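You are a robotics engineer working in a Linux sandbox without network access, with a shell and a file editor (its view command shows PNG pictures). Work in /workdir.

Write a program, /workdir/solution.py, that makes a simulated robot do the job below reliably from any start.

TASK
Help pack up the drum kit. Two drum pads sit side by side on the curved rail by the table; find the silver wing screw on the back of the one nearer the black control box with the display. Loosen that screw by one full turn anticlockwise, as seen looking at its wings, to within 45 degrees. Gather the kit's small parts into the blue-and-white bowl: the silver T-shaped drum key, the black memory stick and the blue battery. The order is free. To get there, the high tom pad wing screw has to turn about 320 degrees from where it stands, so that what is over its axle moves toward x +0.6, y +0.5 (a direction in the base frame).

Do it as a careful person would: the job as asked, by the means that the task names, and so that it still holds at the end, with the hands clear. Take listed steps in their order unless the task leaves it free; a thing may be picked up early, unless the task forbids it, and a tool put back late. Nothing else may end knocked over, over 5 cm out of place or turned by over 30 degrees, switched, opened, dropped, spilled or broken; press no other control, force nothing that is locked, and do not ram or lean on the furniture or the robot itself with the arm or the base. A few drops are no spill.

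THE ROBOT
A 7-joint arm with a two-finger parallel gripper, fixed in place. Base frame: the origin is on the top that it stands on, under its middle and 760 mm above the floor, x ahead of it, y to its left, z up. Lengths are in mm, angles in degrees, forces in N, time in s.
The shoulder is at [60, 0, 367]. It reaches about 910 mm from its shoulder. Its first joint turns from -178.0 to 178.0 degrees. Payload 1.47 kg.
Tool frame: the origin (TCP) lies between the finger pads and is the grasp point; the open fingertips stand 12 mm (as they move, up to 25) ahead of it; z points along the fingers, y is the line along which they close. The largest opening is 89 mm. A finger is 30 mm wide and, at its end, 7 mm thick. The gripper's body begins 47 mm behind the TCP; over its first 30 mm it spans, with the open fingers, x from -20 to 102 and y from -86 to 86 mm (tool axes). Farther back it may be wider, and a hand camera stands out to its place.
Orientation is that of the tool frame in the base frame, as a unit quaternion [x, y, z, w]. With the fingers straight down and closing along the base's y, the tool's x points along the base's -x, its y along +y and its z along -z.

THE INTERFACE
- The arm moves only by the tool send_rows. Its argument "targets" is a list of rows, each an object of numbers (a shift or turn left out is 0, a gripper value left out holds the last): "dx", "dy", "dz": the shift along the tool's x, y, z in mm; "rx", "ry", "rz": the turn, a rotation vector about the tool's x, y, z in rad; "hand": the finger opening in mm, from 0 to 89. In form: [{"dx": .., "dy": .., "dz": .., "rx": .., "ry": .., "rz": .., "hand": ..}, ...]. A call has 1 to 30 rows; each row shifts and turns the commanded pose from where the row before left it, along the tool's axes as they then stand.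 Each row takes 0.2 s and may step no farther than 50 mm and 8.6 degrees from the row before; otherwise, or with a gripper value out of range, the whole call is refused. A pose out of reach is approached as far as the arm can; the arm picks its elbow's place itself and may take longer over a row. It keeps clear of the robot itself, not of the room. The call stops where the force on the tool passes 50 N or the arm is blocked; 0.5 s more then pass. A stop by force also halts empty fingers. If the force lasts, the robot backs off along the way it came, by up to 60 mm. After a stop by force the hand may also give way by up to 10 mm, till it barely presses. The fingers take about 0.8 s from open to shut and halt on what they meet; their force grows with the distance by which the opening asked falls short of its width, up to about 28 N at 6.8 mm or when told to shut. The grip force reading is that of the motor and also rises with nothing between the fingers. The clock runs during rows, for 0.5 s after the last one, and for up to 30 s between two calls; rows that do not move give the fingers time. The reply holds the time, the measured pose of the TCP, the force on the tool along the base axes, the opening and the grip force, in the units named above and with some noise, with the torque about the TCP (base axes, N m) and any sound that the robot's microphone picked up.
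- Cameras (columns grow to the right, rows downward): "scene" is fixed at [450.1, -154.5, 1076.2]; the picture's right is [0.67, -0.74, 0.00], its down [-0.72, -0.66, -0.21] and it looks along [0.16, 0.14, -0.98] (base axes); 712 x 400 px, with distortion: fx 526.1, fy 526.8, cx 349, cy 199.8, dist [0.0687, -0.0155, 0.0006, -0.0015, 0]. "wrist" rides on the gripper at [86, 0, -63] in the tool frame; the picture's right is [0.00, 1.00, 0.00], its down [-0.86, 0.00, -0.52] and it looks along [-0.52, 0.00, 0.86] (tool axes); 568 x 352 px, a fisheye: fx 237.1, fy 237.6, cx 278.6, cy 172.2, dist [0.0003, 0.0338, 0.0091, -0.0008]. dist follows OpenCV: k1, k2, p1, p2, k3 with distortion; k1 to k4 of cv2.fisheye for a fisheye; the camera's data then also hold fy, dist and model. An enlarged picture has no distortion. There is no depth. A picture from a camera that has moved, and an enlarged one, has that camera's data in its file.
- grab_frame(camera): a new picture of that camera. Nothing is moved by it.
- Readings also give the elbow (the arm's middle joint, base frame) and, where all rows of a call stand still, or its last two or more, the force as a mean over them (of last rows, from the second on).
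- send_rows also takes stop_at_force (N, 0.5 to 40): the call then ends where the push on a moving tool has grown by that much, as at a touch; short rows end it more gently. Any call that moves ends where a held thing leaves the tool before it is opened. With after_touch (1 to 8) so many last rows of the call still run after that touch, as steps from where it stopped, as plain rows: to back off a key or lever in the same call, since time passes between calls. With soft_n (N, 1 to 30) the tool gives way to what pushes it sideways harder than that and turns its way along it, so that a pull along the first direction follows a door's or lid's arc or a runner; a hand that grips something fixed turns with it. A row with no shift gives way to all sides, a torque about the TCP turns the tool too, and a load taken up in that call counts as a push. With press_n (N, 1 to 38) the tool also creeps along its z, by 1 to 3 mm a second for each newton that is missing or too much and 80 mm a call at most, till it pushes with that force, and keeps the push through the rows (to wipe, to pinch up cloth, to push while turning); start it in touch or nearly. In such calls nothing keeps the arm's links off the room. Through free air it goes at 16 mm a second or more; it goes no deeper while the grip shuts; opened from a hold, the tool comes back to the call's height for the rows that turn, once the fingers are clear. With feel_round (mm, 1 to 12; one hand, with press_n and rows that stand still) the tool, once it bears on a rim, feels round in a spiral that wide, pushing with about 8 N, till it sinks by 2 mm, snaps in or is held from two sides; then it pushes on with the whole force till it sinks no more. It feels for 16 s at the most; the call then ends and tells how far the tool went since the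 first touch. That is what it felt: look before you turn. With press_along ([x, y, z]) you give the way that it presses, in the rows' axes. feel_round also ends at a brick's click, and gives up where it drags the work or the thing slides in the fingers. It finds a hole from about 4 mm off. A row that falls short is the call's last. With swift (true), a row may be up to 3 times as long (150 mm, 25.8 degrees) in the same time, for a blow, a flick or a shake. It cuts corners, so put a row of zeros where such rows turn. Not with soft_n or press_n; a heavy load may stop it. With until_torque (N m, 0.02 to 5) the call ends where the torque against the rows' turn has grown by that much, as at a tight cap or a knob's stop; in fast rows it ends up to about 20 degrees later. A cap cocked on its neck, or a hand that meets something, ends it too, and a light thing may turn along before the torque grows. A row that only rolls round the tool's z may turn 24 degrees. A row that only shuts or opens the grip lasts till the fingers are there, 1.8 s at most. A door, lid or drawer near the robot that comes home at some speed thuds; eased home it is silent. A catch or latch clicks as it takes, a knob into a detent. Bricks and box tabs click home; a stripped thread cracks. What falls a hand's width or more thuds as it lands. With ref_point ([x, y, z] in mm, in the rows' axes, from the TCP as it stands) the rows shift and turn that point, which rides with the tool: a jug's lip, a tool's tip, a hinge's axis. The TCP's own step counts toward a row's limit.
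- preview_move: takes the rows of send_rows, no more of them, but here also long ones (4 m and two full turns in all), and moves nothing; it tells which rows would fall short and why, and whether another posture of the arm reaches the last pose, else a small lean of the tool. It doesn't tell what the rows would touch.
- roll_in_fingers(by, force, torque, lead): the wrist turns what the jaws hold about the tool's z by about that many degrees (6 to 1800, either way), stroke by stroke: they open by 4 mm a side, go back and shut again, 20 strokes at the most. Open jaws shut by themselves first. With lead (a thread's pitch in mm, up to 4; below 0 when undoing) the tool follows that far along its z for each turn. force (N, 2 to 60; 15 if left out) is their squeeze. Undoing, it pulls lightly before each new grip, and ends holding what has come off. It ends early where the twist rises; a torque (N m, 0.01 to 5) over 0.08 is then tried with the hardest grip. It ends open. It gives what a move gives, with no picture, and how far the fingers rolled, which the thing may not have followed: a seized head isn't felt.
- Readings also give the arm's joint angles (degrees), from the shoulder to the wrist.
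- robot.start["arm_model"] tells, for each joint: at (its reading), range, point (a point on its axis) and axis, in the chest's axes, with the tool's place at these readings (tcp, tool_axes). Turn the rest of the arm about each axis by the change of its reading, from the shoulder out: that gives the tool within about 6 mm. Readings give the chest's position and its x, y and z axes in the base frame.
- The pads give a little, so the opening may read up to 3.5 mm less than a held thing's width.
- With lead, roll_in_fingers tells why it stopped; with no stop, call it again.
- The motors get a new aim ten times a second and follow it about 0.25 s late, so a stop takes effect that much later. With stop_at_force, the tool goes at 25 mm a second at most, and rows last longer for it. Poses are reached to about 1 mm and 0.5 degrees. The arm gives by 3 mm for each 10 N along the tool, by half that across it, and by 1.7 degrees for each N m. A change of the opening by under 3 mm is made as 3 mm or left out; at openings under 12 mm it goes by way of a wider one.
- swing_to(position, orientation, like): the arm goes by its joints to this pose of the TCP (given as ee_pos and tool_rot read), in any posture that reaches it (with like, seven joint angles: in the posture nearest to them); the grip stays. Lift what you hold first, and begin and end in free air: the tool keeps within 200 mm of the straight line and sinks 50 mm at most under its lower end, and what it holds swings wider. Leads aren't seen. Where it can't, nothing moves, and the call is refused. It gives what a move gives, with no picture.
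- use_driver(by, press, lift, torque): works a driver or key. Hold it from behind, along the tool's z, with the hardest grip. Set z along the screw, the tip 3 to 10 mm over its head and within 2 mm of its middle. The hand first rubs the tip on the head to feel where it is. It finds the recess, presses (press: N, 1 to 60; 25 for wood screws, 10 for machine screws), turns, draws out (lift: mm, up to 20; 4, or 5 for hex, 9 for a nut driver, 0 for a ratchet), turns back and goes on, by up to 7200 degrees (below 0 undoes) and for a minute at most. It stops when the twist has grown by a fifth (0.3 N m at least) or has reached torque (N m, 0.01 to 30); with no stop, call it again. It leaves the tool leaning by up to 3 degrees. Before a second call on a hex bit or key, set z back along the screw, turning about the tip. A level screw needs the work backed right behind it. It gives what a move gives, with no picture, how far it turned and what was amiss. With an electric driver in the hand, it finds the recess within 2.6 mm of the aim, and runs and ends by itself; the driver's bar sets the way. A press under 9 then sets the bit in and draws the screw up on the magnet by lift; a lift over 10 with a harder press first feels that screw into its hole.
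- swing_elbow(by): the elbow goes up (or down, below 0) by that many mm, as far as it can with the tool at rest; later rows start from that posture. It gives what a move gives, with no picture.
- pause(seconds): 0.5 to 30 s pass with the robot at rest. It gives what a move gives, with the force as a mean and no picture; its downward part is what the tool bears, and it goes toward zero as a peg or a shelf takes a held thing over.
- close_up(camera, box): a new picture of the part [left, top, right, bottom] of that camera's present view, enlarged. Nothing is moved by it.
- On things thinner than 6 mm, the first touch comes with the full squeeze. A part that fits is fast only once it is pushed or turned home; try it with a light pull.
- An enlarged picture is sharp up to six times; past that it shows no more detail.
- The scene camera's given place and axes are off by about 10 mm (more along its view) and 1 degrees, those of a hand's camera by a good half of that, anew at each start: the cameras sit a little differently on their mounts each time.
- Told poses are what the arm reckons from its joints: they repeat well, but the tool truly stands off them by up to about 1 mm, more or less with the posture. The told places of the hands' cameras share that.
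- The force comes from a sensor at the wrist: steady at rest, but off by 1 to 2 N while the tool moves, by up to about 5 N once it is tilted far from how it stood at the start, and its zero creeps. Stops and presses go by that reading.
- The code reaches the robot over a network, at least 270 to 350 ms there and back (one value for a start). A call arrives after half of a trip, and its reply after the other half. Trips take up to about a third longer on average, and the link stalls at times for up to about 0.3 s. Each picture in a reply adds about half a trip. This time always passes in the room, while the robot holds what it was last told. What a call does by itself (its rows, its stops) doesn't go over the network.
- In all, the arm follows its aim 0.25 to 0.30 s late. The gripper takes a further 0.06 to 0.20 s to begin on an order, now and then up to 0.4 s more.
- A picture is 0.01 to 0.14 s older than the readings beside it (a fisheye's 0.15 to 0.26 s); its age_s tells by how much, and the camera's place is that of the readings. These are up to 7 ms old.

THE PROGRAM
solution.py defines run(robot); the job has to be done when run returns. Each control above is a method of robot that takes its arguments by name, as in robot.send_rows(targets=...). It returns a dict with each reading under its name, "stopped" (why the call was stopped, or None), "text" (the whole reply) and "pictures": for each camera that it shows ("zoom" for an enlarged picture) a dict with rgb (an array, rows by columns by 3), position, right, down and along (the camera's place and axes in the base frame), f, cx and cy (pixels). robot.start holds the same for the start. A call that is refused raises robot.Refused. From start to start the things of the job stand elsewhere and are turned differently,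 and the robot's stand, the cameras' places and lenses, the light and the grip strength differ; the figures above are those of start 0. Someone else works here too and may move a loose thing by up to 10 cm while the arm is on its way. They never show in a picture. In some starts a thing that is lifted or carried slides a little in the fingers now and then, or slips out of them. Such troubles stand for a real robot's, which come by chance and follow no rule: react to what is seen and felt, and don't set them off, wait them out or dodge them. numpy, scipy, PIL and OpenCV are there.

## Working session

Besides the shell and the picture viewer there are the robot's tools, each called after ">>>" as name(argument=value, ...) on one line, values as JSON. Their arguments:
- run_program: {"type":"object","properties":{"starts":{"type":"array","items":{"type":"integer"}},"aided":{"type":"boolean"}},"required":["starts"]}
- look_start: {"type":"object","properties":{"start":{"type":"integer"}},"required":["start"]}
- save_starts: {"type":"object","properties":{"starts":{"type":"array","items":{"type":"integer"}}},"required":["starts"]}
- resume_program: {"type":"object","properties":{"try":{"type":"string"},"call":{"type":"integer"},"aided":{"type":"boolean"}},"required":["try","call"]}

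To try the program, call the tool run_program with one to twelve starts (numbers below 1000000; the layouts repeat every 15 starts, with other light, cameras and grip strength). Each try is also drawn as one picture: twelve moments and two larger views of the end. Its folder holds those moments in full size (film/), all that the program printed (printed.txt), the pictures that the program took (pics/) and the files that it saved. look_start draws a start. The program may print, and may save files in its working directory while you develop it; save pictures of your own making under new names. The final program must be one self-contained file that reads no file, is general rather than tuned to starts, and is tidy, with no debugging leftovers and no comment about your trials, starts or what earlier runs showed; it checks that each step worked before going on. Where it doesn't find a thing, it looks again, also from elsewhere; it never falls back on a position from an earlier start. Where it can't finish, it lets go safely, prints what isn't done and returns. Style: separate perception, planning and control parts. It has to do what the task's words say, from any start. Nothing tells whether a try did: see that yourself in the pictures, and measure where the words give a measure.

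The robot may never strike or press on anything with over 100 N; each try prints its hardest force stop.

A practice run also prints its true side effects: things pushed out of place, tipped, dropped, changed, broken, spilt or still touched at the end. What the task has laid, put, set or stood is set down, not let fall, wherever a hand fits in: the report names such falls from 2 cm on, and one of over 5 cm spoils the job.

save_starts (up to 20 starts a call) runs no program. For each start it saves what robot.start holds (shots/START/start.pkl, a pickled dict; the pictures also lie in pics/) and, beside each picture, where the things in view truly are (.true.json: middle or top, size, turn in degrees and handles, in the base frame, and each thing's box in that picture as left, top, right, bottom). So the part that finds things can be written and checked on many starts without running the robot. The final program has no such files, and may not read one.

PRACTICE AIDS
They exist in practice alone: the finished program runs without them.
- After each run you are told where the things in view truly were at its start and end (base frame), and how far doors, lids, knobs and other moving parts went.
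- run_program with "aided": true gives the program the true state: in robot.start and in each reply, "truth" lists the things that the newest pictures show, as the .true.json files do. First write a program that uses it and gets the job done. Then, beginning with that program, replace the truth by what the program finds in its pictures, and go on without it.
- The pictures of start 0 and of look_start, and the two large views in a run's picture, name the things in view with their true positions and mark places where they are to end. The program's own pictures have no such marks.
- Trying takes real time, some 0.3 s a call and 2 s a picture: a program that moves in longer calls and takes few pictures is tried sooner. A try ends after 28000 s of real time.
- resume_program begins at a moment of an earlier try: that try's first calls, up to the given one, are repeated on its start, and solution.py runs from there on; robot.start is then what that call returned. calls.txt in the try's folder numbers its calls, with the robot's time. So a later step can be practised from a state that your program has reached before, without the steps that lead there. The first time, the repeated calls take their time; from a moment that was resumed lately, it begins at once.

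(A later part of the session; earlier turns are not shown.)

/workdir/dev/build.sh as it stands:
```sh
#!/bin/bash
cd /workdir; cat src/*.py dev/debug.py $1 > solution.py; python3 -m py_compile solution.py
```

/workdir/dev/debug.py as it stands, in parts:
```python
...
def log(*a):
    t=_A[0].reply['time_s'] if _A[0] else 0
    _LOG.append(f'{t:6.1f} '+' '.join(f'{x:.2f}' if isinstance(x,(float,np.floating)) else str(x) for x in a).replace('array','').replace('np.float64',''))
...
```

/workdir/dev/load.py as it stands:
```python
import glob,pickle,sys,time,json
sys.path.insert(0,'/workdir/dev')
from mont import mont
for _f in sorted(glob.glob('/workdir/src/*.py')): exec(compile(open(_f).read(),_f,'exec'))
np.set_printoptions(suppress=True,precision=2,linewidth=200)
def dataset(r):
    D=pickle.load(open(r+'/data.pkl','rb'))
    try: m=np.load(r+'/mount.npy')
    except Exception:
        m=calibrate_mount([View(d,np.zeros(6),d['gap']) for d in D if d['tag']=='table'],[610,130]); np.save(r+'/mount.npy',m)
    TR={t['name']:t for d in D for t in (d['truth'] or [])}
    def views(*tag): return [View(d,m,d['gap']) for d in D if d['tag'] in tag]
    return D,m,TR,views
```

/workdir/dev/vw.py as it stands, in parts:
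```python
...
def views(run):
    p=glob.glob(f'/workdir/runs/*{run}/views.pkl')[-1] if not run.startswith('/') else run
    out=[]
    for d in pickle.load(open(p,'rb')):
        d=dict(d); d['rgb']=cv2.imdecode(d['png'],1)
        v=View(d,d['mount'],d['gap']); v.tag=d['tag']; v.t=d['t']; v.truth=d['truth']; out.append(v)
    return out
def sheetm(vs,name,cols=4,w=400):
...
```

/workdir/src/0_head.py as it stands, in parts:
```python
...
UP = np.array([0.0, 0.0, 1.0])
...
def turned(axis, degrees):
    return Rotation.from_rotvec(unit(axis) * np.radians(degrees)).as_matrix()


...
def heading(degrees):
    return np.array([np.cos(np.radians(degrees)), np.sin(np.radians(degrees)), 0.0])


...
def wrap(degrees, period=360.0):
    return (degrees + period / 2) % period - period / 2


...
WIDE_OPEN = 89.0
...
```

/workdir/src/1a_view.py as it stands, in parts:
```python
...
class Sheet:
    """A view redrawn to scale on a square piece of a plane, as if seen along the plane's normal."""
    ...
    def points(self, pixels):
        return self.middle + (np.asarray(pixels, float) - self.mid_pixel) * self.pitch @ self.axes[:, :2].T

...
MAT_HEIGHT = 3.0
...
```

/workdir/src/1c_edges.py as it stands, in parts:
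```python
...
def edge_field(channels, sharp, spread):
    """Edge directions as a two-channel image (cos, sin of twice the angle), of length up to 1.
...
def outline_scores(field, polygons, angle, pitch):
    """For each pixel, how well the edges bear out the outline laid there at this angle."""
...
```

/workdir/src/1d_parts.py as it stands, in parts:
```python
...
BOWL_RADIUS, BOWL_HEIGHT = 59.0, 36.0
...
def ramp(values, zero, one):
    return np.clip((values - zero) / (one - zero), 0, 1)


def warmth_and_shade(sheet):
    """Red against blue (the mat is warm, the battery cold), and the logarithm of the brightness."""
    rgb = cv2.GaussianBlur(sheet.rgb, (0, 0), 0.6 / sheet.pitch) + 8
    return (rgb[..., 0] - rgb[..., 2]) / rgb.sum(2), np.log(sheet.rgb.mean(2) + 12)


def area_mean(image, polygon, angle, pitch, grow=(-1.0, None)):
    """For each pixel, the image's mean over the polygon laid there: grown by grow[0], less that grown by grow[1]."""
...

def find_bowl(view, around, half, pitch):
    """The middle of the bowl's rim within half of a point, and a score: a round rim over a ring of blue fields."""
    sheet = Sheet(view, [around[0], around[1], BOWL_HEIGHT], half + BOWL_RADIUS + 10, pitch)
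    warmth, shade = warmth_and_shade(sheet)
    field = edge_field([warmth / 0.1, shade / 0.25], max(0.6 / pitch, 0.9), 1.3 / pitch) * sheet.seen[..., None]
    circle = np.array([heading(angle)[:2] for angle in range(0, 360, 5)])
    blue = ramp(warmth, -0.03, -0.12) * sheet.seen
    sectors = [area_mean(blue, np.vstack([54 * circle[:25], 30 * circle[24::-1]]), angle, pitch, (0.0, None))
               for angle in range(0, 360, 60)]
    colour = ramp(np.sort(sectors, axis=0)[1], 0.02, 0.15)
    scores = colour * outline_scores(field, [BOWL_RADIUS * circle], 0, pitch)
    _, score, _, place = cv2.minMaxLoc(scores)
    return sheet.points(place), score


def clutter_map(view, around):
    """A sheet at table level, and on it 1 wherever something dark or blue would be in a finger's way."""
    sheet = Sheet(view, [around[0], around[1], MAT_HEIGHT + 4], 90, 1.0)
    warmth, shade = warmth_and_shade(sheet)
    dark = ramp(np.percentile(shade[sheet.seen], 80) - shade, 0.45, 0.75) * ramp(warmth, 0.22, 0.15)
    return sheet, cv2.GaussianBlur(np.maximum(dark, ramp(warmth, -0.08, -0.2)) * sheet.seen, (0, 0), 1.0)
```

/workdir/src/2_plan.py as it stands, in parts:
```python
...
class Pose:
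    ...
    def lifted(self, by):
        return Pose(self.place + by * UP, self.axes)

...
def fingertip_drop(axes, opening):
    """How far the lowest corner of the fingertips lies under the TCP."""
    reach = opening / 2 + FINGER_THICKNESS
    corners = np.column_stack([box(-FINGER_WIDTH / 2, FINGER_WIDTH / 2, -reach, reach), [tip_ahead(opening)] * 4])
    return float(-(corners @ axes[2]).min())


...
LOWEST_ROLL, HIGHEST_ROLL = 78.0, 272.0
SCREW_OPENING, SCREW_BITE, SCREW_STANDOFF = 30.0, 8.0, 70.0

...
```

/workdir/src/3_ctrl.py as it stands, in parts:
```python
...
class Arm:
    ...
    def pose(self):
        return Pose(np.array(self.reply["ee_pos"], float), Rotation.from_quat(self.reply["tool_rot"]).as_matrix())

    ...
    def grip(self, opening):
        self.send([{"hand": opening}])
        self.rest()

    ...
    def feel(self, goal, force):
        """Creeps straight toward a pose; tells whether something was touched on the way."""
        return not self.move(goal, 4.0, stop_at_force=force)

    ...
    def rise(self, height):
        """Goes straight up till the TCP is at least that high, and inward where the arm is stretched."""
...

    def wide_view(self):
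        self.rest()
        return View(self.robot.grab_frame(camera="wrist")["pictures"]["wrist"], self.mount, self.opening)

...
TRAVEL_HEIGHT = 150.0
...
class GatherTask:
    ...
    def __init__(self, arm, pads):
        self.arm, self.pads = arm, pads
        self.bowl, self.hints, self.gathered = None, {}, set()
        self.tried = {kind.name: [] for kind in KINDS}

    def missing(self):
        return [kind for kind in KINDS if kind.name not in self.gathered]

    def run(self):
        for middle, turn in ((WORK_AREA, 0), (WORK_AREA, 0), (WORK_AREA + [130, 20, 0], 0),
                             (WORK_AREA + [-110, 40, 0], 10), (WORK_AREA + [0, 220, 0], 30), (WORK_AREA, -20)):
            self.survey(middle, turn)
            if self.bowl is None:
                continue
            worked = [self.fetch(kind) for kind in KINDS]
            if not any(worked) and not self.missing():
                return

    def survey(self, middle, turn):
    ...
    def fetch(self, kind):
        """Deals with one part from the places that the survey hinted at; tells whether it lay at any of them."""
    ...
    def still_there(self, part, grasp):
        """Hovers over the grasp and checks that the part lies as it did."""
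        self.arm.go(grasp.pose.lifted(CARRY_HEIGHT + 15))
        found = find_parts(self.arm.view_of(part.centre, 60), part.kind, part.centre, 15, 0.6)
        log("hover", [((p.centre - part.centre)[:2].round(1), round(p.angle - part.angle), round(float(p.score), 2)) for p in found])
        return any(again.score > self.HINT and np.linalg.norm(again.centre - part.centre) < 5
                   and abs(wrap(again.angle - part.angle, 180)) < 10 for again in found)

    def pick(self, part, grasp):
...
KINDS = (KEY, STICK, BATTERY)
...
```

View /workdir/v/m.png

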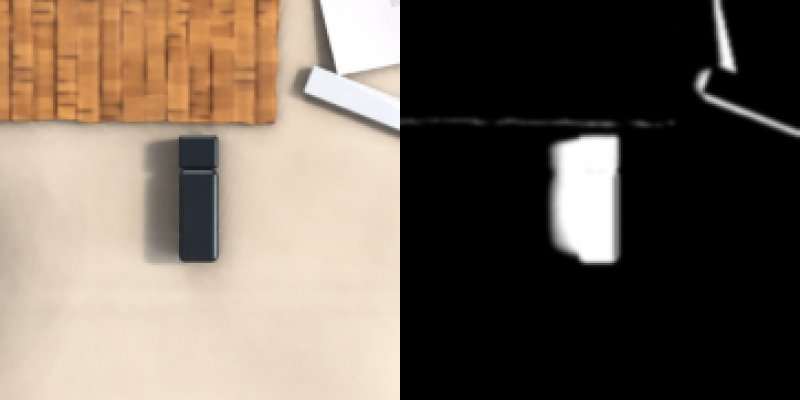

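```bash
cd /workdir && python3 - <<'EOF'
import re
p='src/1d_parts.py'; s=open(p).read()
a=s.index('def find_bowl'); 
s=s[:a]+'''def find_bowl(view, around, half, pitch):
    """The middle of the bowl's rim within half of a point, and a score: a round rim over a ring of blue fields.

    The score is taken over the part of the bowl that the fingers leave in view.
    """
    sheet = Sheet(view, [around[0], around[1], BOWL_HEIGHT], half + BOWL_RADIUS + 10, pitch)
    warmth, shade = warmth_and_shade(sheet)
    seen = sheet.seen.astype(np.float32)
    field = edge_field([warmth / 0.1, shade / 0.25], max(0.6 / pitch, 0.9), 1.3 / pitch) * seen[..., None]
    circle = np.array([heading(angle)[:2] for angle in range(0, 360, 5)])
    blue = np.where(sheet.seen, ramp(warmth, -0.03, -0.12), 0.15).astype(np.float32)
    sectors = [area_mean(blue, np.vstack([54 * circle[:25], 30 * circle[24::-1]]), angle, pitch, (0.0, None))
               for angle in range(0, 360, 60)]
    colour = ramp(np.sort(sectors, axis=0)[1], 0.02, 0.15)
    in_view = np.maximum(area_mean(seen, BOWL_RADIUS * circle, 0, pitch, (2.0, -2.0)), 0.6)
    scores = colour * outline_scores(field, [BOWL_RADIUS * circle], 0, pitch) / in_view
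    _, score, _, place = cv2.minMaxLoc(scores)
    return sheet.points(place), score


def clutter_map(view, around):
    """A sheet at table level, and on it 1 wherever something black or blue would be in a finger's way.

    Black means clearly darker than the mat; shadows on the brighter cloth are not.
    """
    sheet = Sheet(view, [around[0], around[1], MAT_HEIGHT + 4], 90, 1.0)
    warmth, shade = warmth_and_shade(sheet)
    neutral = ramp(warmth, 0.22, 0.15)
    mat_shade = np.percentile((shade - 0.45 * neutral)[sheet.seen], 80)
    dark = cv2.morphologyEx(ramp(mat_shade - shade, 0.35, 0.6) * neutral, cv2.MORPH_CLOSE, np.ones((5, 5)))
    return sheet, cv2.GaussianBlur(np.maximum(dark, ramp(warmth, -0.08, -0.2)) * sheet.seen, (0, 0), 1.0)

'''
open(p,'w').write(s)
p='src/2_plan.py'; s=open(p).read()
s=s.replace('SCREW_OPENING, SCREW_BITE, SCREW_STANDOFF = 30.0, 8.0, 70.0','SCREW_OPENING, SCREW_BITE, SCREW_STANDOFF = 30.0, 6.5, 70.0')
open(p,'w').write(s)
p='src/3_ctrl.py'; s=open(p).read()
s=s.replace('''        return any(again.score > self.HINT and np.linalg.norm(again.centre - part.centre) < 5
                   and abs(wrap(again.angle - part.angle, 180)) < 10 for again in found)
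''','''        offsets = [(np.abs((again.centre - part.centre) @ turned(UP, part.angle)), wrap(again.angle - part.angle, 180))
                   for again in found if again.score > self.HINT]
        return any(along < 7 and across < 4 and abs(turn) < 10 for (along, across, _), turn in offsets)
''')
s=s.replace('''            worked = [self.fetch(kind) for kind in KINDS]
            if not any(worked) and not self.missing():
                return
''','''            worked = [self.attempt(kind) for kind in KINDS]
            if not any(worked) and not self.missing():
                return

    def attempt(self, kind):
        try:
            return self.fetch(kind)
        except (Trouble, self.arm.robot.Refused) as trouble:
            log("TROUBLE", kind.name, trouble)
            self.troubles[kind.name] = str(trouble)
            self.arm.let_go()
            return True
''')
s=s.replace('''        self.tried = {kind.name: [] for kind in KINDS}
''','''        self.tried, self.troubles = {kind.name: [] for kind in KINDS}, {}
''')
s=s.replace('''    def wide_view(self):''','''    def let_go(self):
        """Sets down whatever is held, by touch, and rises clear of the table."""
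        if self.reply["grasp_force"] > 10 and self.opening > 2:
            self.feel(self.pose.lifted(fingertip_drop(self.pose.axes, self.opening) - self.pose.place[2]), 2.5)
            self.grip(min(self.opening + 8, WIDE_OPEN))
        self.rise(TRAVEL_HEIGHT)

    def wide_view(self):''')
open(p,'w').write(s)
EOF
cat > dev/t9.py <<'EOF'
from vw import *
vs=views('006_start0')
for v in vs:
    if v.t>165: print(round(v.t),v.tag,find_bowl(v,np.array([613,208,36.]),115,1.0))
out=[]
for t,c in ((207,(590,16)),(255,(760,183)),(304,(627,75))):
    v=[v for v in vs if abs(v.t-t)<1][0]; cl=clutter_map(v,c); out+=[cl[0].rgb,np.dstack([cl[1]]*3)*255]
sheetm(out,'m',6,250)
EOF
python3 dev/t9.py; dev/build.sh
```

```text
180 survey_table (array([613., 208.,  36.]), 0.7412619590759277)
184 survey_table (array([613., 208.,  36.]), 0.6843897700309753)
189 survey_table (array([613., 208.,  36.]), 0.6912937164306641)
207 spot (array([684., 186.,  36.]), 0.12570559978485107)
213 still_there (array([506.,  46.,  36.]), 0.0451439805328846)
232 lay_in_bowl (array([614., 208.,  36.]), 0.6875696778297424)
250 lies_in_bowl (array([613., 208.,  36.]), 0.718936562538147)
255 spot (array([615., 210.,  36.]), 0.26578769087791443)
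260 still_there (array([776.,  98.,  36.]), 0.10012625902891159)
283 lay_in_bowl (array([613., 207.,  36.]), 0.7115252614021301)
300 lies_in_bowl (array([613., 208.,  36.]), 0.7206170558929443)
304 spot (array([613., 208.,  36.]), 0.42753535509109497)
309 still_there (array([620., 180.,  36.]), 0.08879974484443665)
327 lay_in_bowl (array([614., 208.,  36.]), 0.673939049243927)
330 lay_in_bowl (array([614., 208.,  36.]), 0.6718054413795471)
333 lay_in_bowl (array([614., 209.,  36.]), 0.6648262143135071)
336 lay_in_bowl (array([614., 208.,  36.]), 0.6700859665870667)
```

View /workdir/v/m.png

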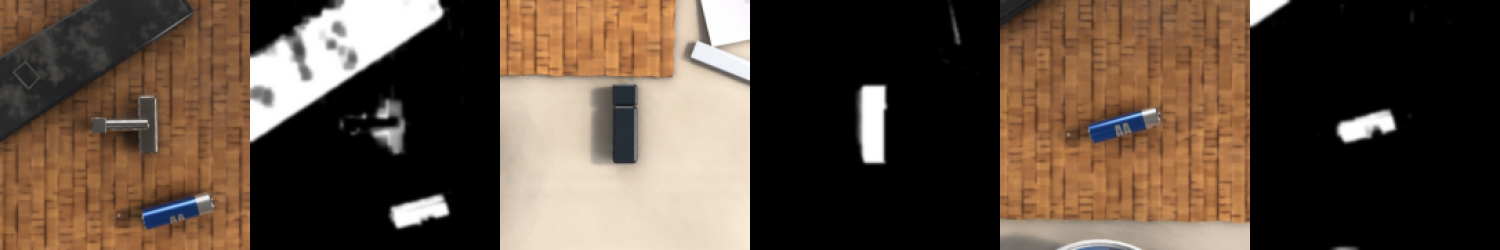

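>>> run_program(starts=[1006,1007,1008,1009,1010,1012], aided=true)

```text
start 1006: the program ran to its end; ended at 396 s after 231 calls; force stops 0; side effects: none; picture: runs/007_start1006/film.png
truly, at the start (base frame, mm): high tom pad wing screw middle [722.0, -231.0, 159.0], turned to -40.0 degrees (shut -1080.0, open 375.0); drum key middle [497.0, 135.0, 8.0], turned -48.0 degrees; small patterned bowl middle [564.0, 257.0, 18.0], turned 12.0 degrees; memory stick middle [710.0, 233.0, 5.0], turned 0.0 degrees; aa battery middle [526.0, 65.0, 10.0], turned 178.0 degrees; banana bunch middle [141.0, 523.0, 115.0], turned 5.0 degrees; manual cover middle [424.0, 499.0, 11.0], turned to -0.0 degrees (shut 0.0, open 178.0); instruction manual middle [424.0, 499.0, 6.0], turned -176.0 degrees; mandarin middle [182.0, 512.0, 42.0], turned -17.0 degrees; teal mug middle [232.0, 216.0, 43.0], turned -33.0 degrees; mandarin middle [169.0, 464.0, 33.0], turned -24.0 degrees; lozenge box lid middle [229.0, 617.0, 67.0], turned to 138.0 degrees (shut 0.0, open 150.0)
truly, at the end (base frame, mm): high tom pad wing screw middle [722.0, -231.0, 159.0], turned to -377.9 degrees (shut -1080.0, open 375.0); drum key middle [567.0, 259.0, 10.0], turned -63.0 degrees; small patterned bowl middle [563.0, 257.0, 18.0], turned 12.0 degrees; memory stick middle [561.0, 268.0, 18.0], turned -63.0 degrees; aa battery middle [570.0, 244.0, 19.0], turned -152.0 degrees; d string tuning peg middle [790.0, -176.0, 295.0], turned to -0.0 degrees (shut 0.0, open 360.0); a string tuning peg middle [801.0, -196.0, 268.0], turned to -0.0 degrees (shut 0.0, open 360.0); pouch leather middle [478.0, 29.0, 6.0], turned to -0.0 degrees (shut -70.0, open 70.0); pouch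 leather middle [519.0, 6.0, 6.0], turned to 0.0 degrees (shut -70.0, open 70.0); pouch leather middle [436.0, 57.0, 6.0], turned to -0.1 degrees (shut -70.0, open 70.0); pouch flap middle [369.0, 82.0, 17.0], turned to 21.9 degrees (shut 0.0, open 150.0); pouch leather middle [558.0, -19.0, 6.0], turned to -0.0 degrees (shut -70.0, open 70.0); bamboo placemat middle [533.0, 40.0, 1.0], turned 0.0 degrees; leather tool pouch middle [373.0, 74.0, 8.0], turned 0.0 degrees; low e string tuning peg middle [808.0, -218.0, 241.0], turned to -0.0 degrees (shut 0.0, open 360.0)
truly, parts that move: high tom pad wing screw turns from -1080 (shut) to 375 (open) degrees: -40 at the start, -378.1 to -40 on the way, -377.9 at the end; manual cover turns from 0 (shut) to 178 (open) degrees: -0 at the start, -0 to -0 on the way, -0 at the end; lozenge box lid turns from 0 (shut) to 150 (open) degrees: 138 at the start, 138 to 138 on the way, 138 at the end; d string tuning peg turns from 0 (shut) to 360 (open) degrees: -0 at the start, -0 to -0 on the way, -0 at the end; a string tuning peg turns from 0 (shut) to 360 (open) degrees: -0 at the start, -0 to -0 on the way, -0 at the end; pouch leather turns from -70 (shut) to 70 (open) degrees: -0 at the start, -0 to -0 on the way, -0 at the end; pouch leather turns from -70 (shut) to 70 (open) degrees: 0 at the start, 0 to 0 on the way, 0 at the end; pouch leather turns from -70 (shut) to 70 (open) degrees: -0.1 at the start, -0.1 to -0.1 on the way, -0.1 at the end

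start 1007: the program ran to its end; ended at 423 s after 237 calls; force stops 0; side effects: none; picture: runs/007_start1007/film.png
truly, at the start (base frame, mm): high tom pad wing screw middle [722.0, -231.0, 159.0], turned to -40.0 degrees (shut -1080.0, open 375.0); drum key middle [697.0, 112.0, 8.0], turned 52.0 degrees; small patterned bowl middle [490.0, 248.0, 18.0], turned -101.0 degrees; memory stick middle [710.0, 233.0, 5.0], turned 0.0 degrees; aa battery middle [622.0, 50.0, 10.0], turned 155.0 degrees; d string tuning peg middle [790.0, -176.0, 295.0], turned to -0.0 degrees (shut 0.0, open 360.0); high tom pad sensitivity knob middle [741.0, -265.0, 156.0], turned to 135.0 degrees (shut 0.0, open 270.0); a string tuning peg middle [801.0, -196.0, 268.0], turned to -0.0 degrees (shut 0.0, open 360.0); low e string tuning peg middle [808.0, -218.0, 241.0], turned to -0.0 degrees (shut 0.0, open 360.0)
truly, at the end (base frame, mm): high tom pad wing screw middle [722.0, -231.0, 159.0], turned to -391.0 degrees (shut -1080.0, open 375.0); drum key middle [486.0, 247.0, 9.0], turned 120.0 degrees; small patterned bowl middle [490.0, 249.0, 18.0], turned -102.0 degrees; memory stick middle [485.0, 260.0, 18.0], turned -62.0 degrees; aa battery middle [496.0, 236.0, 19.0], turned -154.0 degrees; d string tuning peg middle [790.0, -176.0, 295.0], turned to -0.0 degrees (shut 0.0, open 360.0); a string tuning peg middle [801.0, -196.0, 268.0], turned to -0.0 degrees (shut 0.0, open 360.0); pouch leather middle [478.0, 29.0, 6.0], turned to -0.0 degrees (shut -70.0, open 70.0); pouch leather middle [519.0, 6.0, 6.0], turned to 0.0 degrees (shut -70.0, open 70.0); pouch leather middle [436.0, 57.0, 6.0], turned to -0.1 degrees (shut -70.0, open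 70.0); pouch flap middle [369.0, 82.0, 17.0], turned to 21.9 degrees (shut 0.0, open 150.0); pouch leather middle [558.0, -20.0, 6.0], turned to -0.0 degrees (shut -70.0, open 70.0); bamboo placemat middle [533.0, 40.0, 1.0], turned 0.0 degrees; leather tool pouch middle [373.0, 74.0, 8.0], turned 0.0 degrees; low e string tuning peg middle [808.0, -218.0, 241.0], turned to -0.0 degrees (shut 0.0, open 360.0)
truly, parts that move: high tom pad wing screw turns from -1080 (shut) to 375 (open) degrees: -40 at the start, -391 to -39.9 on the way, -391 at the end; d string tuning peg turns from 0 (shut) to 360 (open) degrees: -0 at the start, -0 to -0 on the way, -0 at the end; high tom pad sensitivity knob turns from 0 (shut) to 270 (open) degrees: 135 at the start, 135 to 135 on the way, 135 at the end; a string tuning peg turns from 0 (shut) to 360 (open) degrees: -0 at the start, -0 to -0 on the way, -0 at the end; low e string tuning peg turns from 0 (shut) to 360 (open) degrees: -0 at the start, -0 to -0 on the way, -0 at the end; pouch leather turns from -70 (shut) to 70 (open) degrees: -0 at the start, -0 to -0 on the way, -0 at the end; pouch leather turns from -70 (shut) to 70 (open) degrees: 0 at the start, 0 to 0 on the way, 0 at the end; pouch leather turns from -70 (shut) to 70 (open) degrees: -0.1 at the start, -0.1 to -0.1 on the way, -0.1 at the end

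start 1008: the program ran to its end; ended at 377 s after 210 calls; force stops 0; side effects: none; picture: runs/007_start1008/film.png
truly, at the start (base frame, mm): high tom pad wing screw middle [772.0, -281.0, 159.0], turned to -40.0 degrees (shut -1080.0, open 375.0); drum key middle [720.0, 87.0, 8.0], turned -7.0 degrees; small patterned bowl middle [575.0, 200.0, 18.0], turned -90.0 degrees; memory stick middle [760.0, 183.0, 5.0], turned 0.0 degrees; aa battery middle [520.0, 90.0, 10.0], turned 143.0 degrees
truly, at the end (base frame, mm): high tom pad wing screw middle [772.0, -281.0, 159.0], turned to -377.7 degrees (shut -1080.0, open 375.0); drum key middle [579.0, 201.0, 10.0], turned -68.0 degrees; small patterned bowl middle [575.0, 200.0, 18.0], turned -90.0 degrees; memory stick middle [573.0, 214.0, 18.0], turned -69.0 degrees; aa battery middle [579.0, 188.0, 19.0], turned -158.0 degrees; pouch flap middle [419.0, 32.0, 17.0], turned to 21.9 degrees (shut 0.0, open 150.0); pouch leather middle [486.0, 7.0, 6.0], turned to -0.1 degrees (shut -70.0, open 70.0); leather tool pouch middle [423.0, 24.0, 8.0], turned 0.0 degrees; pouch leather middle [528.0, -21.0, 6.0], turned to -0.0 degrees (shut -70.0, open 70.0); pouch leather middle [569.0, -44.0, 6.0], turned to 0.0 degrees (shut -70.0, open 70.0); bamboo placemat middle [583.0, -10.0, 1.0], turned 0.0 degrees
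truly, parts that move: high tom pad wing screw turns from -1080 (shut) to 375 (open) degrees: -40 at the start, -377.7 to -40 on the way, -377.7 at the end; pouch flap turns from 0 (shut) to 150 (open) degrees: 22 at the start, 21.9 to 22 on the way, 21.9 at the end; pouch leather turns from -70 (shut) to 70 (open) degrees: -0.1 at the start, -0.1 to -0.1 on the way, -0.1 at the end; pouch leather turns from -70 (shut) to 70 (open) degrees: -0 at the start, -0 to -0 on the way, -0 at the end; pouch leather turns from -70 (shut) to 70 (open) degrees: 0 at the start, 0 to 0 on the way, 0 at the end; manual cover turns from 0 (shut) to 178 (open) degrees: -0 at the start, -0 to -0 on the way, -0 at the end; door key turns from -100 (shut) to 100 (open) degrees: 0.2 at the start, 0.2 to 0.2 on the way, 0.2 at the end; pouch leather turns from -70 (shut) to 70 (open) degrees: -0 at the start, -0 to -0 on the way, -0 at the end

start 1009: the program ran to its end; ended at 413 s after 232 calls; force stops 0; side effects: none; picture: runs/007_start1009/film.png
truly, at the start (base frame, mm): high tom pad wing screw middle [772.0, -231.0, 159.0], turned to -40.0 degrees (shut -1080.0, open 375.0); drum key middle [769.0, 154.0, 8.0], turned 13.0 degrees; small patterned bowl middle [614.0, 257.0, 18.0], turned 12.0 degrees; memory stick middle [760.0, 233.0, 5.0], turned 0.0 degrees; aa battery middle [675.0, 74.0, 10.0], turned 35.0 degrees; teal mug middle [282.0, 216.0, 43.0], turned -33.0 degrees; pouch flap middle [419.0, 82.0, 17.0], turned to 22.0 degrees (shut 0.0, open 150.0); linen mat middle [221.0, 280.0, 1.0], its own corners [[207.0, 102.0, 1.0], [394.0, 276.0, 1.0], [246.0, 446.0, 3.0], [53.0, 265.0, 1.0]], 100% lying open; leather tool pouch middle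 [423.0, 74.0, 8.0], turned 0.0 degrees; banana bunch middle [191.0, 523.0, 115.0], turned 5.0 degrees; pouch leather middle [486.0, 57.0, 6.0], turned to -0.1 degrees (shut -70.0, open 70.0); mandarin middle [219.0, 464.0, 33.0], turned -24.0 degrees; grapefruit middle [147.0, 458.0, 65.0], turned 2.0 degrees; manual cover middle [474.0, 499.0, 11.0], turned to -0.0 degrees (shut 0.0, open 178.0); mandarin middle [232.0, 512.0, 42.0], turned -17.0 degrees
truly, at the end (base frame, mm): high tom pad wing screw middle [772.0, -231.0, 159.0], turned to -378.0 degrees (shut -1080.0, open 375.0); drum key middle [613.0, 257.0, 10.0], turned 114.0 degrees; small patterned bowl middle [614.0, 257.0, 18.0], turned 13.0 degrees; memory stick middle [609.0, 269.0, 19.0], turned -65.0 degrees; aa battery middle [618.0, 248.0, 19.0], turned 31.0 degrees; pouch flap middle [419.0, 82.0, 17.0], turned to 21.9 degrees (shut 0.0, open 150.0); pouch leather middle [486.0, 57.0, 6.0], turned to -0.1 degrees (shut -70.0, open 70.0); pouch leather middle [528.0, 29.0, 6.0], turned to -0.0 degrees (shut -70.0, open 70.0); leather tool pouch middle [423.0, 74.0, 8.0], turned 0.0 degrees; d string tuning peg middle [840.0, -176.0, 295.0], turned to -0.0 degrees (shut 0.0, open 360.0); pouch leather middle [569.0, 6.0, 6.0], turned to 0.0 degrees (shut -70.0, open 70.0); bamboo placemat middle [583.0, 40.0, 1.0], turned 0.0 degrees; pouch leather middle [608.0, -19.0, 6.0], turned to -0.0 degrees (shut -70.0, open 70.0)
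truly, parts that move: high tom pad wing screw turns from -1080 (shut) to 375 (open) degrees: -40 at the start, -378 to -40 on the way, -378 at the end; pouch flap turns from 0 (shut) to 150 (open) degrees: 22 at the start, 21.9 to 22 on the way, 21.9 at the end; pouch leather turns from -70 (shut) to 70 (open) degrees: -0.1 at the start, -0.1 to -0 on the way, -0.1 at the end; manual cover turns from 0 (shut) to 178 (open) degrees: -0 at the start, -0 to -0 on the way, -0 at the end; pouch leather turns from -70 (shut) to 70 (open) degrees: -0.1 at the start, -0.1 to -0.1 on the way, -0.1 at the end; pouch leather turns from -70 (shut) to 70 (open) degrees: -0 at the start, -0 to -0 on the way, -0 at the end; d string tuning peg turns from 0 (shut) to 360 (open) degrees: -0 at the start, -0 to -0 on the way, -0 at the end; pouch leather turns from -70 (shut) to 70 (open) degrees: 0 at the start, 0 to 0 on the way, 0 at the end

start 1010: the program crashed; ended at 402 s after 220 calls; force stops 2, the hardest at 50 N; side effects: peg l1 was changed; high tom trim was changed; peg l1 is still touched; picture: runs/007_start1010/film.png
truly, at the start (base frame, mm): high tom pad wing screw middle [722.0, -231.0, 159.0], turned to -40.0 degrees (shut -1080.0, open 375.0); drum key middle [704.0, 28.0, 8.0], turned 30.0 degrees; small patterned bowl middle [564.0, 257.0, 18.0], turned 12.0 degrees; memory stick middle [710.0, 233.0, 5.0], turned 0.0 degrees; aa battery middle [457.0, 151.0, 10.0], turned 74.0 degrees; teal mug middle [232.0, 216.0, 43.0], turned -33.0 degrees; pouch flap middle [369.0, 82.0, 17.0], turned to 22.0 degrees (shut 0.0, open 150.0); leather tool pouch middle [373.0, 74.0, 8.0], turned 0.0 degrees
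truly, at the end (base frame, mm): high tom pad wing screw middle [722.0, -231.0, 159.0], turned to -378.2 degrees (shut -1080.0, open 375.0); drum key middle [564.0, 258.0, 11.0], turned 115.0 degrees; small patterned bowl middle [563.0, 257.0, 18.0], turned 12.0 degrees; memory stick middle [557.0, 271.0, 20.0], turned -63.0 degrees; aa battery middle [569.0, 247.0, 19.0], turned 29.0 degrees; low e string tuning peg middle [813.0, -212.0, 246.0], turned to -0.0 degrees (shut 0.0, open 360.0); high tom pad sensitivity knob middle [741.0, -265.0, 156.0], turned to 106.4 degrees (shut 0.0, open 270.0); a string tuning peg middle [807.0, -191.0, 273.0], turned to -0.0 degrees (shut 0.0, open 360.0); d string tuning peg middle [797.0, -171.0, 300.0], turned to -19.0 degrees (shut 0.0, open 360.0); high e string tuning peg middle [913.0, -175.0, 246.0], turned to -0.0 degrees (shut 0.0, open 360.0); b string tuning peg middle [903.0, -153.0, 275.0], turned to -0.0 degrees (shut 0.0, open 360.0); g string tuning peg middle [897.0, -132.0, 301.0], turned to -0.0 degrees (shut 0.0, open 360.0); mid tom pad wing screw middle [951.0, -114.0, 176.0], turned to 0.0 degrees (shut -1080.0, open 375.0); mid tom pad sensitivity knob middle [975.0, -147.0, 181.0], turned to 135.0 degrees (shut 0.0, open 270.0); mid tom pad tension screw middle [1036.0, -138.0, 172.0], turned to 0.0 degrees (shut 0.0, open 360.0); small clear bag middle [852.0, 0.0, 2.0]
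truly, parts that move: high tom pad wing screw turns from -1080 (shut) to 375 (open) degrees: -40 at the start, -378.2 to -40 on the way, -378.2 at the end; pouch flap turns from 0 (shut) to 150 (open) degrees: 22 at the start, 21.9 to 22 on the way, 21.9 at the end; d string tuning peg turns from 0 (shut) to 360 (open) degrees: -0 at the start, -19 to -0 on the way, -19 at the end; a string tuning peg turns from 0 (shut) to 360 (open) degrees: -0 at the start, -0 to -0 on the way, -0 at the end; pouch leather turns from -70 (shut) to 70 (open) degrees: -0 at the start, -0 to -0 on the way, -0 at the end; pouch leather turns from -70 (shut) to 70 (open) degrees: 0 at the start, 0 to 0 on the way, 0 at the end; pouch leather turns from -70 (shut) to 70 (open) degrees: -0.1 at the start, -0.1 to -0.1 on the way, -0.1 at the end; pouch leather turns from -70 (shut) to 70 (open) degrees: -0 at the start, -0 to -0 on the way, -0 at the end
Traceback (most recent call last):
  File "solution.py", line 1366, in run
    try: _run(spy)
         ~~~~^^^^^
  File "solution.py", line 1325, in run
    gather.run()
    ~~~~~~~~~~^^
  File "solution.py", line 1128, in run
    self.survey(middle, turn)
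    ~~~~~~~~~~~^^^^^^^^^^^^^^
  File "solution.py", line 1146, in survey
    views = survey_table(self.arm, middle, turn)
  File "solution.py", line 960, in survey_table
    arm.swing(pose)
    ~~~~~~~~~^^^^^^
  File "solution.py", line 907, in swing
    raise Trouble(f"a swing fell short ({self.reply['stopped']})")
<run_path>.Trouble: a swing fell short (the force on the tool passed its limit at 50 N (the readings are from after the stop); the commanded pose is now the measured one)

start 1012: the program ran to its end; ended at 411 s after 222 calls; force stops 1, the hardest at 50 N; side effects: none; picture: runs/007_start1012/film.png
truly, at the start (base frame, mm): high tom pad wing screw middle [722.0, -231.0, 159.0], turned to -40.0 degrees (shut -1080.0, open 375.0); drum key middle [520.0, 95.0, 8.0], turned -83.0 degrees; small patterned bowl middle [564.0, 257.0, 18.0], turned 12.0 degrees; memory stick middle [710.0, 233.0, 5.0], turned 0.0 degrees; aa battery middle [612.0, -28.0, 10.0], turned -38.0 degrees; pouch flap middle [369.0, 82.0, 17.0], turned to 22.0 degrees (shut 0.0, open 150.0)
truly, at the end (base frame, mm): high tom pad wing screw middle [722.0, -231.0, 159.0], turned to -373.6 degrees (shut -1080.0, open 375.0); drum key middle [565.0, 258.0, 10.0], turned -63.0 degrees; small patterned bowl middle [563.0, 257.0, 18.0], turned 12.0 degrees; memory stick middle [562.0, 269.0, 19.0], turned -62.0 degrees; aa battery middle [569.0, 248.0, 19.0], turned 21.0 degrees; d string tuning peg middle [790.0, -176.0, 295.0], turned to -0.0 degrees (shut 0.0, open 360.0); a string tuning peg middle [801.0, -196.0, 268.0], turned to -0.0 degrees (shut 0.0, open 360.0); pouch leather middle [478.0, 29.0, 6.0], turned to -0.0 degrees (shut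 -70.0, open 70.0); pouch leather middle [519.0, 6.0, 6.0], turned to 0.0 degrees (shut -70.0, open 70.0); pouch leather middle [436.0, 57.0, 6.0], turned to -0.1 degrees (shut -70.0, open 70.0); pouch flap middle [369.0, 82.0, 17.0], turned to 21.9 degrees (shut 0.0, open 150.0); pouch leather middle [558.0, -19.0, 6.0], turned to -0.0 degrees (shut -70.0, open 70.0); bamboo placemat middle [533.0, 40.0, 1.0], turned 0.0 degrees; leather tool pouch middle [373.0, 74.0, 8.0], turned 0.0 degrees; low e string tuning peg middle [808.0, -218.0, 241.0], turned to -0.0 degrees (shut 0.0, open 360.0)
truly, parts that move: high tom pad wing screw turns from -1080 (shut) to 375 (open) degrees: -40 at the start, -377.8 to -40 on the way, -373.6 at the end; pouch flap turns from 0 (shut) to 150 (open) degrees: 22 at the start, 21.9 to 22 on the way, 21.9 at the end; d string tuning peg turns from 0 (shut) to 360 (open) degrees: -0 at the start, -0 to -0 on the way, -0 at the end; a string tuning peg turns from 0 (shut) to 360 (open) degrees: -0 at the start, -0 to -0 on the way, -0 at the end; pouch leather turns from -70 (shut) to 70 (open) degrees: -0 at the start, -0 to -0 on the way, -0 at the end; pouch leather turns from -70 (shut) to 70 (open) degrees: 0 at the start, 0 to 0 on the way, 0 at the end; pouch leather turns from -70 (shut) to 70 (open) degrees: -0.1 at the start, -0.1 to -0.1 on the way, -0.1 at the end; pouch leather turns from -70 (shut) to 70 (open) degrees: -0 at the start, -0 to -0 on the way, -0 at the end
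```

```bash
cd /workdir && for r in 1010 1012; do echo == $r; cut -c1-190 runs/007_start$r/log.txt | grep -v "   leg"; done; echo == 1007;  cut -c1-190 runs/007_start1007/log.txt | head -32
```

```text
== 1010
  17.2 mount [-2.27  5.63 -8.45  0.11  0.2  -0.03]
  37.3 rough [ 719.43 -226.31  164.5 ] -66.11 0.31
  59.2 screw [ 717.05 -222.41  166.25] [ 0.48 -0.61 -0.64] -68.09 0.39
  83.7    end 5.90 [-0.6  -2.29  2.45] [-0.09, -0.08, -0.08]
  89.9 stroke 111.91 78.00 33.80 seen [-0.07  0.27 -0.21] 78.19 0.42 33.72
 128.4    end 5.90 [ 2.83  0.36 -1.21] [-0.09, -0.02, -0.13]
 134.7 stroke 258.19 78.00 180.41 seen [-0.24  0.09 -0.2 ] 77.77 0.42 214.14
 165.4    end 5.90 [ 1.53 -2.11 -1.19] [-0.08, -0.01, -0.14]
 171.8 stroke 257.77 133.91 124.21 seen [-0.12  0.11 -0.25] -46.90 0.32 338.80
 198.7 bowl [563.75 258.75  36.  ] 0.75
 198.7 hints drum key [(([704.,  29.]), 0.57), (([ 405., -132.]), 0.4), (([ 528., -149.]), 0.32), (([721., 225.]), 0.31)]
 198.7 hints memory stick [(([708., 232.]), 0.72), (([ 526., -243.]), 0.51), (([ 704., -129.]), 0.5), (([ 438., -157.]), 0.49)]
 198.7 hints battery [(([457., 152.]), 0.72)]
 215.4 spot drum key [(([703.8,  29.4]), 120, 0.63), (([814.5,  74.9]), 78, 0.24), (([560.5, -20.1]), 236, 0.23)]
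 215.4 grasp Hold(spot=(9, 0), closing=90, width=10, cost=0.0) 26 [699.27  37.25  25.  ] [ 0.  0. -1.] [ 0.5  -0.87  0.  ]
 222.5 hover [(([ 0. , -0.3]), 0, 0.61), (([ 16.5, -29.6]), 179, 0.22), (([34.6, -9.8]), 60, 0.12)]
 231.2 level 2.80 True [-0.2  0.1  1.1] [13.0, 59.6, -12.9, 78.6, 16.2, 43.8, 54.5]
 235.6 gripped 10.30 28.10 [0.2 0.2 0. ]
 241.8 over bowl [0. 0. 0.] 0.66 10.30
 245.7 set down at 11.59 [ 0.1  0.3 -0.2] 10.30 stopped in row 12: the force on the tool changed by as much as was asked; the commanded pose now lies on the row's line, as far along as the t
 260.3 in bowl drum key [(([564.5, 258.7]), 205, 0.46), (([544.6, 271.7]), 125, 0.18), (([564.7, 259.2]), 205, 0.43), (([587.6, 270.6]), 295, 0.21)]
 264.8 spot memory stick [(([709.8, 232.7]), 90, 0.57), (([709.9, 247.4]), 90, 0.21)]
 264.8 grasp Hold(spot=(0, 0), closing=90, width=18, cost=0.0) 34 [709.84 232.67  24.73] [ 0.  0. -1.] [0.01 1.   0.  ]
 271.7 hover [(([0. , 1.2]), 0, 0.68), (([ 0. , 15.6]), 0, 0.3), (([  0. , -21.6]), 0, 0.14)]
 280.4 level -0.03 True [-0.6 -0.1  1.1] [12.4, 71.7, 13.9, 55.5, -16.3, 54.6, -63.2]
 281.7 SOUND heard: pop
 284.9 gripped 18.00 27.80 [ 0.   0.1 -0.2]
 290.6 over bowl [0. 1. 0.] 0.64 18.00
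 294.3 set down at 16.98 [-0.1  0.2  0.8] 18.00 stopped in row 10: the force on the tool changed by as much as was asked; the commanded pose now lies on the row's line, as far along as the t
 295.7 SOUND heard: snap
 308.5 in bowl memory stick [(([547.9, 264. ]), 22, 0.33), (([570.6, 274.7]), 28, 0.12), (([552.5, 265.7]), 22, 0.34), (([573.2, 284.8]), 53, 0.11)]
 313.0 spot battery [(([455.5, 152. ]), 74, 0.73)]
 313.0 grasp Hold(spot=(0, 0), closing=90, width=14.4, cost=0.0) 30.40 [455.5  152.02  24.85] [ 0.  0. -1.] [0.27 0.96 0.  ]
 319.0 hover [(([-0.3, -3.6]), 0, 0.65), (([ 5.3, 16.8]), 1, 0.29)]
 327.2 level 2.65 True [-0.1 -0.2  0.9] [-12.8, 36.3, 27.5, 132.6, -49.2, 21.4, -17.2]
 331.5 gripped 14.30 27.90 [-0.2  0.2 -0.1]
 337.0 over bowl [0. 2. 0.] 0.67 14.10
 341.0 set down at 16.42 [-0.5 -0.2  0.6] 14.10 stopped in row 11: the force on the tool changed by as much as was asked; the commanded pose now lies on the row's line, as far along as the t
 355.0 in bowl battery [(([568.5, 246.8]), 28, 0.54), (([569.3, 248.1]), 27, 0.53)]
 371.8 bowl [562.5  258.75  36.  ] 0.74
 371.8 hints drum key []
 371.8 hints memory stick [(([ 705., -128.]), 0.49), (([ 525., -242.]), 0.49), (([ 438., -156.]), 0.49)]
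 371.8 hints battery []
 388.8 spot memory stick [(([ 734.8, -252.5]), 114, 0.44), (([ 770.8, -229.5]), 37, 0.4), (([ 798. , -210.3]), 32, 0.28)]
 393.9 spot memory stick [(([ 824.5, -168.5]), 30, 0.49), (([ 591. , -275.5]), 136, 0.46), (([ 850.4, -282.1]), 12, 0.44)]
 393.9 STOPPED swing_to the force on the tool passed its limit at 50 N (the readings are from after the stop); the commanded pose is now the measured one
 397.8 TROUBLE memory stick a swing fell short (the force on the tool passed its limit at 50 N (the readings are from after the stop); the commanded pose is now the measured one)
 400.3 STOPPED swing_to the force on the tool passed its limit at 50 N (the readings are from after the stop); the commanded pose is now the measured one
 401.9 fmax 7.38 cpu 40.44
== 1012
  17.1 mount [ 0.64 -2.18  1.86  0.16  0.2   0.09]
  38.5 rough [ 718.64 -225.77  164.92] -65.74 0.44
  60.0 screw [ 717.07 -224.29  166.14] [ 0.47 -0.61 -0.63] -67.92 0.42
  84.1    end 5.90 [-0.18  0.39 -0.17] [0.0, -0.13, 0.06]
  90.4 stroke 112.08 78.00 34.00 seen [-0.61  0.43 -0.41] 78.20 0.42 33.88
 127.2    end 5.90 [ 0.29 -0.57  0.4 ] [-0.02, -0.04, -0.03]
 133.4 stroke 258.20 78.00 180.04 seen [-0.69  0.47 -0.45] 78.26 0.42 213.82
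 163.8    end 5.90 [-1.14  2.28 -0.23] [0.0, -0.21, 0.05]
 170.1 stroke 258.26 134.08 124.21 seen [ 0.08  0.41 -0.32] -45.28 0.38 337.36
 196.9 bowl [562.5 257.5  36. ] 0.69
 196.9 hints drum key [(([520.,  95.]), 0.64), (([ 405., -134.]), 0.39), (([697., 214.]), 0.34), (([602., -37.]), 0.33)]
 196.9 hints memory stick [(([709., 231.]), 0.72), (([ 704., -130.]), 0.45), (([ 437., -159.]), 0.4)]
 196.9 hints battery [(([613., -30.]), 0.72)]
 213.3 spot drum key [(([520.8,  94.4]), 7, 0.64), (([487.5,  90.9]), 186, 0.28), (([478.1,  26.8]), 58, 0.23)]
 213.3 grasp Hold(spot=(9, 0), closing=90, width=10, cost=0.0) 26 [529.7   95.41  25.  ] [ 0.  0. -1.] [0.99 0.12 0.  ]
 219.5 hover [(([-0. ,  0.1]), -1, 0.56), (([-33.1,  -3.1]), 179, 0.29), (([-8.2, 25. ]), 98, 0.14)]
 228.6 level 2.80 True [-0.3 -0.4  0.5] [13.0, 36.4, -1.3, 124.1, 2.0, 19.3, 3.1]
 232.8 gripped 10.30 27.90 [-0.2 -0.2 -0.2]
 238.4 over bowl [1. 0. 0.] 0.60 10.30
 242.4 set down at 11.45 [-0.1 -0.3 -0.4] 10.30 stopped in row 12: the force on the tool changed by as much as was asked; the commanded pose now lies on the row's line, as far along as the t
 257.0 in bowl drum key [(([561.1, 256.2]), 27, 0.38), (([535.8, 248.5]), 290, 0.22), (([562.9, 257.1]), 27, 0.35), (([538.2, 249.3]), 292, 0.21)]
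 262.2 spot memory stick [(([710.5, 231.1]), 90, 0.58)]
 262.2 grasp Hold(spot=(0, 0), closing=90, width=18, cost=0.0) 34 [710.49 231.07  24.73] [ 0.  0. -1.] [0. 1. 0.]
 268.9 hover [(([0. , 2.4]), 0, 0.67), (([ 0. , 13.8]), 0, 0.28), (([ -0. , -21.6]), 0, 0.11)]
 277.4 level 0.57 True [-0.3 -0.3  0.5] [12.2, 71.2, 13.8, 56.6, -16.5, 53.7, -63.0]
 281.7 gripped 18.00 28.00 [ 0.  -0.1  0.1]
 288.3 over bowl [-1.  0.  0.] 0.58 18.00
 292.0 set down at 17.87 [-0.1 -0.2 -0.1] 18.00 stopped in row 10: the force on the tool changed by as much as was asked; the commanded pose now lies on the row's line, as far along as the t
 305.9 in bowl memory stick [(([556.3, 265.7]), 27, 0.28), (([558.2, 266.1]), 27, 0.33)]
 310.3 spot battery [(([610.4, -29.7]), 141, 0.74), (([618.6, -36.3]), 141, 0.53)]
 310.3 grasp Hold(spot=(0, 0), closing=90, width=14.4, cost=0.0) 30.40 [610.43 -29.71  24.85] [ 0.  0. -1.] [ 0.78 -0.62  0.  ]
 316.0 hover [(([-3. ,  2.2]), 0, 0.71), (([ 4.4, -3.7]), 0, 0.5), (([-18.9,  16.7]), -6, 0.13)]
 324.5 level 3.15 True [-0.2 -0.4  0.6] [4.2, 45.1, -7.2, 106.4, 10.3, 29.2, 28.4]
 328.8 gripped 14.30 28.00 [-0.2 -0.2  0.1]
 335.3 over bowl [-1. -1.  0.] 0.57 14.30
 338.5 set down at 24.58 [-0.2 -0.1 -0.2] 14.30 stopped in row 8: the force on the tool changed by as much as was asked; the commanded pose now lies on the row's line, as far along as the to
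 352.5 in bowl battery [(([568.6, 246.8]), 22, 0.61), (([569.4, 247.8]), 22, 0.59)]
 369.4 bowl [561.25 257.5   36.  ] 0.70
 369.4 hints drum key []
 369.4 hints memory stick [(([ 703., -131.]), 0.46)]
 369.4 hints battery []
 386.0 spot memory stick [(([ 769.3, -231.4]), 37, 0.42), (([ 733.1, -253.4]), 114, 0.38), (([ 785.5, -219.8]), 34, 0.24)]
 386.0 STOPPED swing_to the force on the tool passed its limit at 50 N (the readings are from after the stop); the commanded pose is now the measured one
 389.7 TROUBLE memory stick a swing fell short (the force on the tool passed its limit at 50 N (the readings are from after the stop); the commanded pose is now the measured one)
 399.6 bowl [562.5 257.5  36. ] 0.68
 399.6 hints drum key []
 399.6 hints memory stick [(([1000.,  -41.]), 0.48)]
 399.6 hints battery []
 410.7 fmax 4.11 cpu 45.79
== 1007
  32.6 mount [4.96 6.19 6.64 0.18 0.32 1.08]
  50.8 rough [ 718.9  -225.99  165.19] -65.95 0.37
  71.8 screw [ 715.73 -222.88  167.16] [ 0.46 -0.62 -0.63] -67.74 0.41
  92.4    leg 6.00 [-0.6   1.56 -0.79] [0.06, 0.29, -0.22] [-7.3, 38.0, -7.4, 100.2, -88.6, 26.6, -119.2]
  95.6    end 6.00 [-0.9  -0.48  0.21] [0.08, 0.35, -0.29]
 101.7 stroke 112.26 78.00 34.01 seen [-0.39  0.56 -0.57] 78.78 0.40 33.48
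 121.0    leg 5.70 [-0.77 -0.17 -0.48] [0.08, 0.3, -0.2] [-6.0, 38.1, -9.2, 100.2, -88.4, 25.8, 27.9]
 124.3    leg 5.70 [ 0.15 -0.02 -0.3 ] [0.07, 0.3, -0.25] [-6.0, 38.1, -9.1, 100.2, -88.9, 25.8, -7.7]
 127.5    leg 5.70 [-0.03  0.15 -0.08] [0.03, 0.28, -0.25] [-6.2, 38.1, -8.8, 100.1, -88.3, 26.0, -44.5]
 130.8    leg 5.70 [-0.12  0.32 -0.16] [0.07, 0.22, -0.25] [-6.3, 38.1, -8.7, 100.1, -88.3, 26.2, -80.8]
 134.0    leg 5.70 [-0.17 -0.12 -0.08] [0.12, 0.27, -0.24] [-6.3, 38.1, -8.6, 100.1, -88.7, 26.3, -116.5]
 137.3    end 5.70 [0. 0. 0.] [0.08, 0.28, -0.24]
 143.3 stroke 258.78 78.00 180.71 seen [-0.55  0.62 -0.74] 78.86 0.41 213.40
 162.8    leg 5.70 [-0.06 -0.44 -0.37] [0.07, 0.29, -0.23] [-2.5, 38.5, -13.6, 100.1, -85.0, 23.6, 26.4]
 166.2    leg 5.70 [-0.44 -0.15 -0.08] [0.09, 0.29, -0.24] [-3.2, 38.3, -12.8, 100.2, -86.3, 23.7, -14.1]
 169.7    leg 5.70 [-0.26  0.1  -0.14] [0.12, 0.31, -0.22] [-3.9, 38.3, -11.9, 100.2, -86.5, 24.1, -55.9]
 173.3    end 5.70 [-0.31  0.32  0.06] [0.1, 0.28, -0.21]
 179.4 stroke 258.86 134.26 124.57 seen [ 0.26  0.78 -0.72] -44.97 0.38 337.23
 205.7 bowl [488.75 247.5   36.  ] 0.73
 205.7 hints drum key [(([695., 111.]), 0.58), (([ 402., -134.]), 0.37), (([ 567., -148.]), 0.34), (([720., 222.]), 0.3)]
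 205.7 hints memory stick [(([708., 226.]), 0.68), (([ 697., -132.]), 0.51), (([ 434., -156.]), 0.42)]
 205.7 hints battery [(([620.,  50.]), 0.7)]
 221.7 spot drum key [(([695.1, 111.5]), 142, 0.62), (([696.4, 215.5]), 91, 0.28), (([720.8, 215.9]), 90, 0.27)]
 221.7 grasp Hold(spot=(9, 0), closing=90, width=10, cost=0.0) 26 [688.   117.03  25.  ] [ 0.  0. -1.] [ 0.79 -0.62  0.  ]
 228.1 hover [(([-0.3,  0.5]), 0, 0.58)]
 236.3 level 2.60 True [-0.2  0.3  0.3] [18.0, 58.7, -9.9, 79.7, 12.5, 42.7, 41.6]
 240.4 gripped 10.40 28.20 [0.1 0.1 0.1]
 246.5 over bowl [-1. -1.  0.] 0.64 10.40
 250.4 set down at 11.38 [ 0.1 -0.1 -0.4] 10.40 stopped in row 12: the force on the tool changed by as much as was asked; the commanded pose now lies on the row's line, as far along as the t
 264.6 in bowl drum key [(([489.7, 248.6]), 210, 0.36), (([489.5, 248.3]), 209, 0.35)]
 269.3 spot memory stick [(([708.8, 230.7]), 88, 0.51)]
 269.3 grasp Hold(spot=(0, 0), closing=90, width=18, cost=0.0) 34 [708.83 230.74  24.73] [ 0.  0. -1.] [0.03 1.   0.  ]
```

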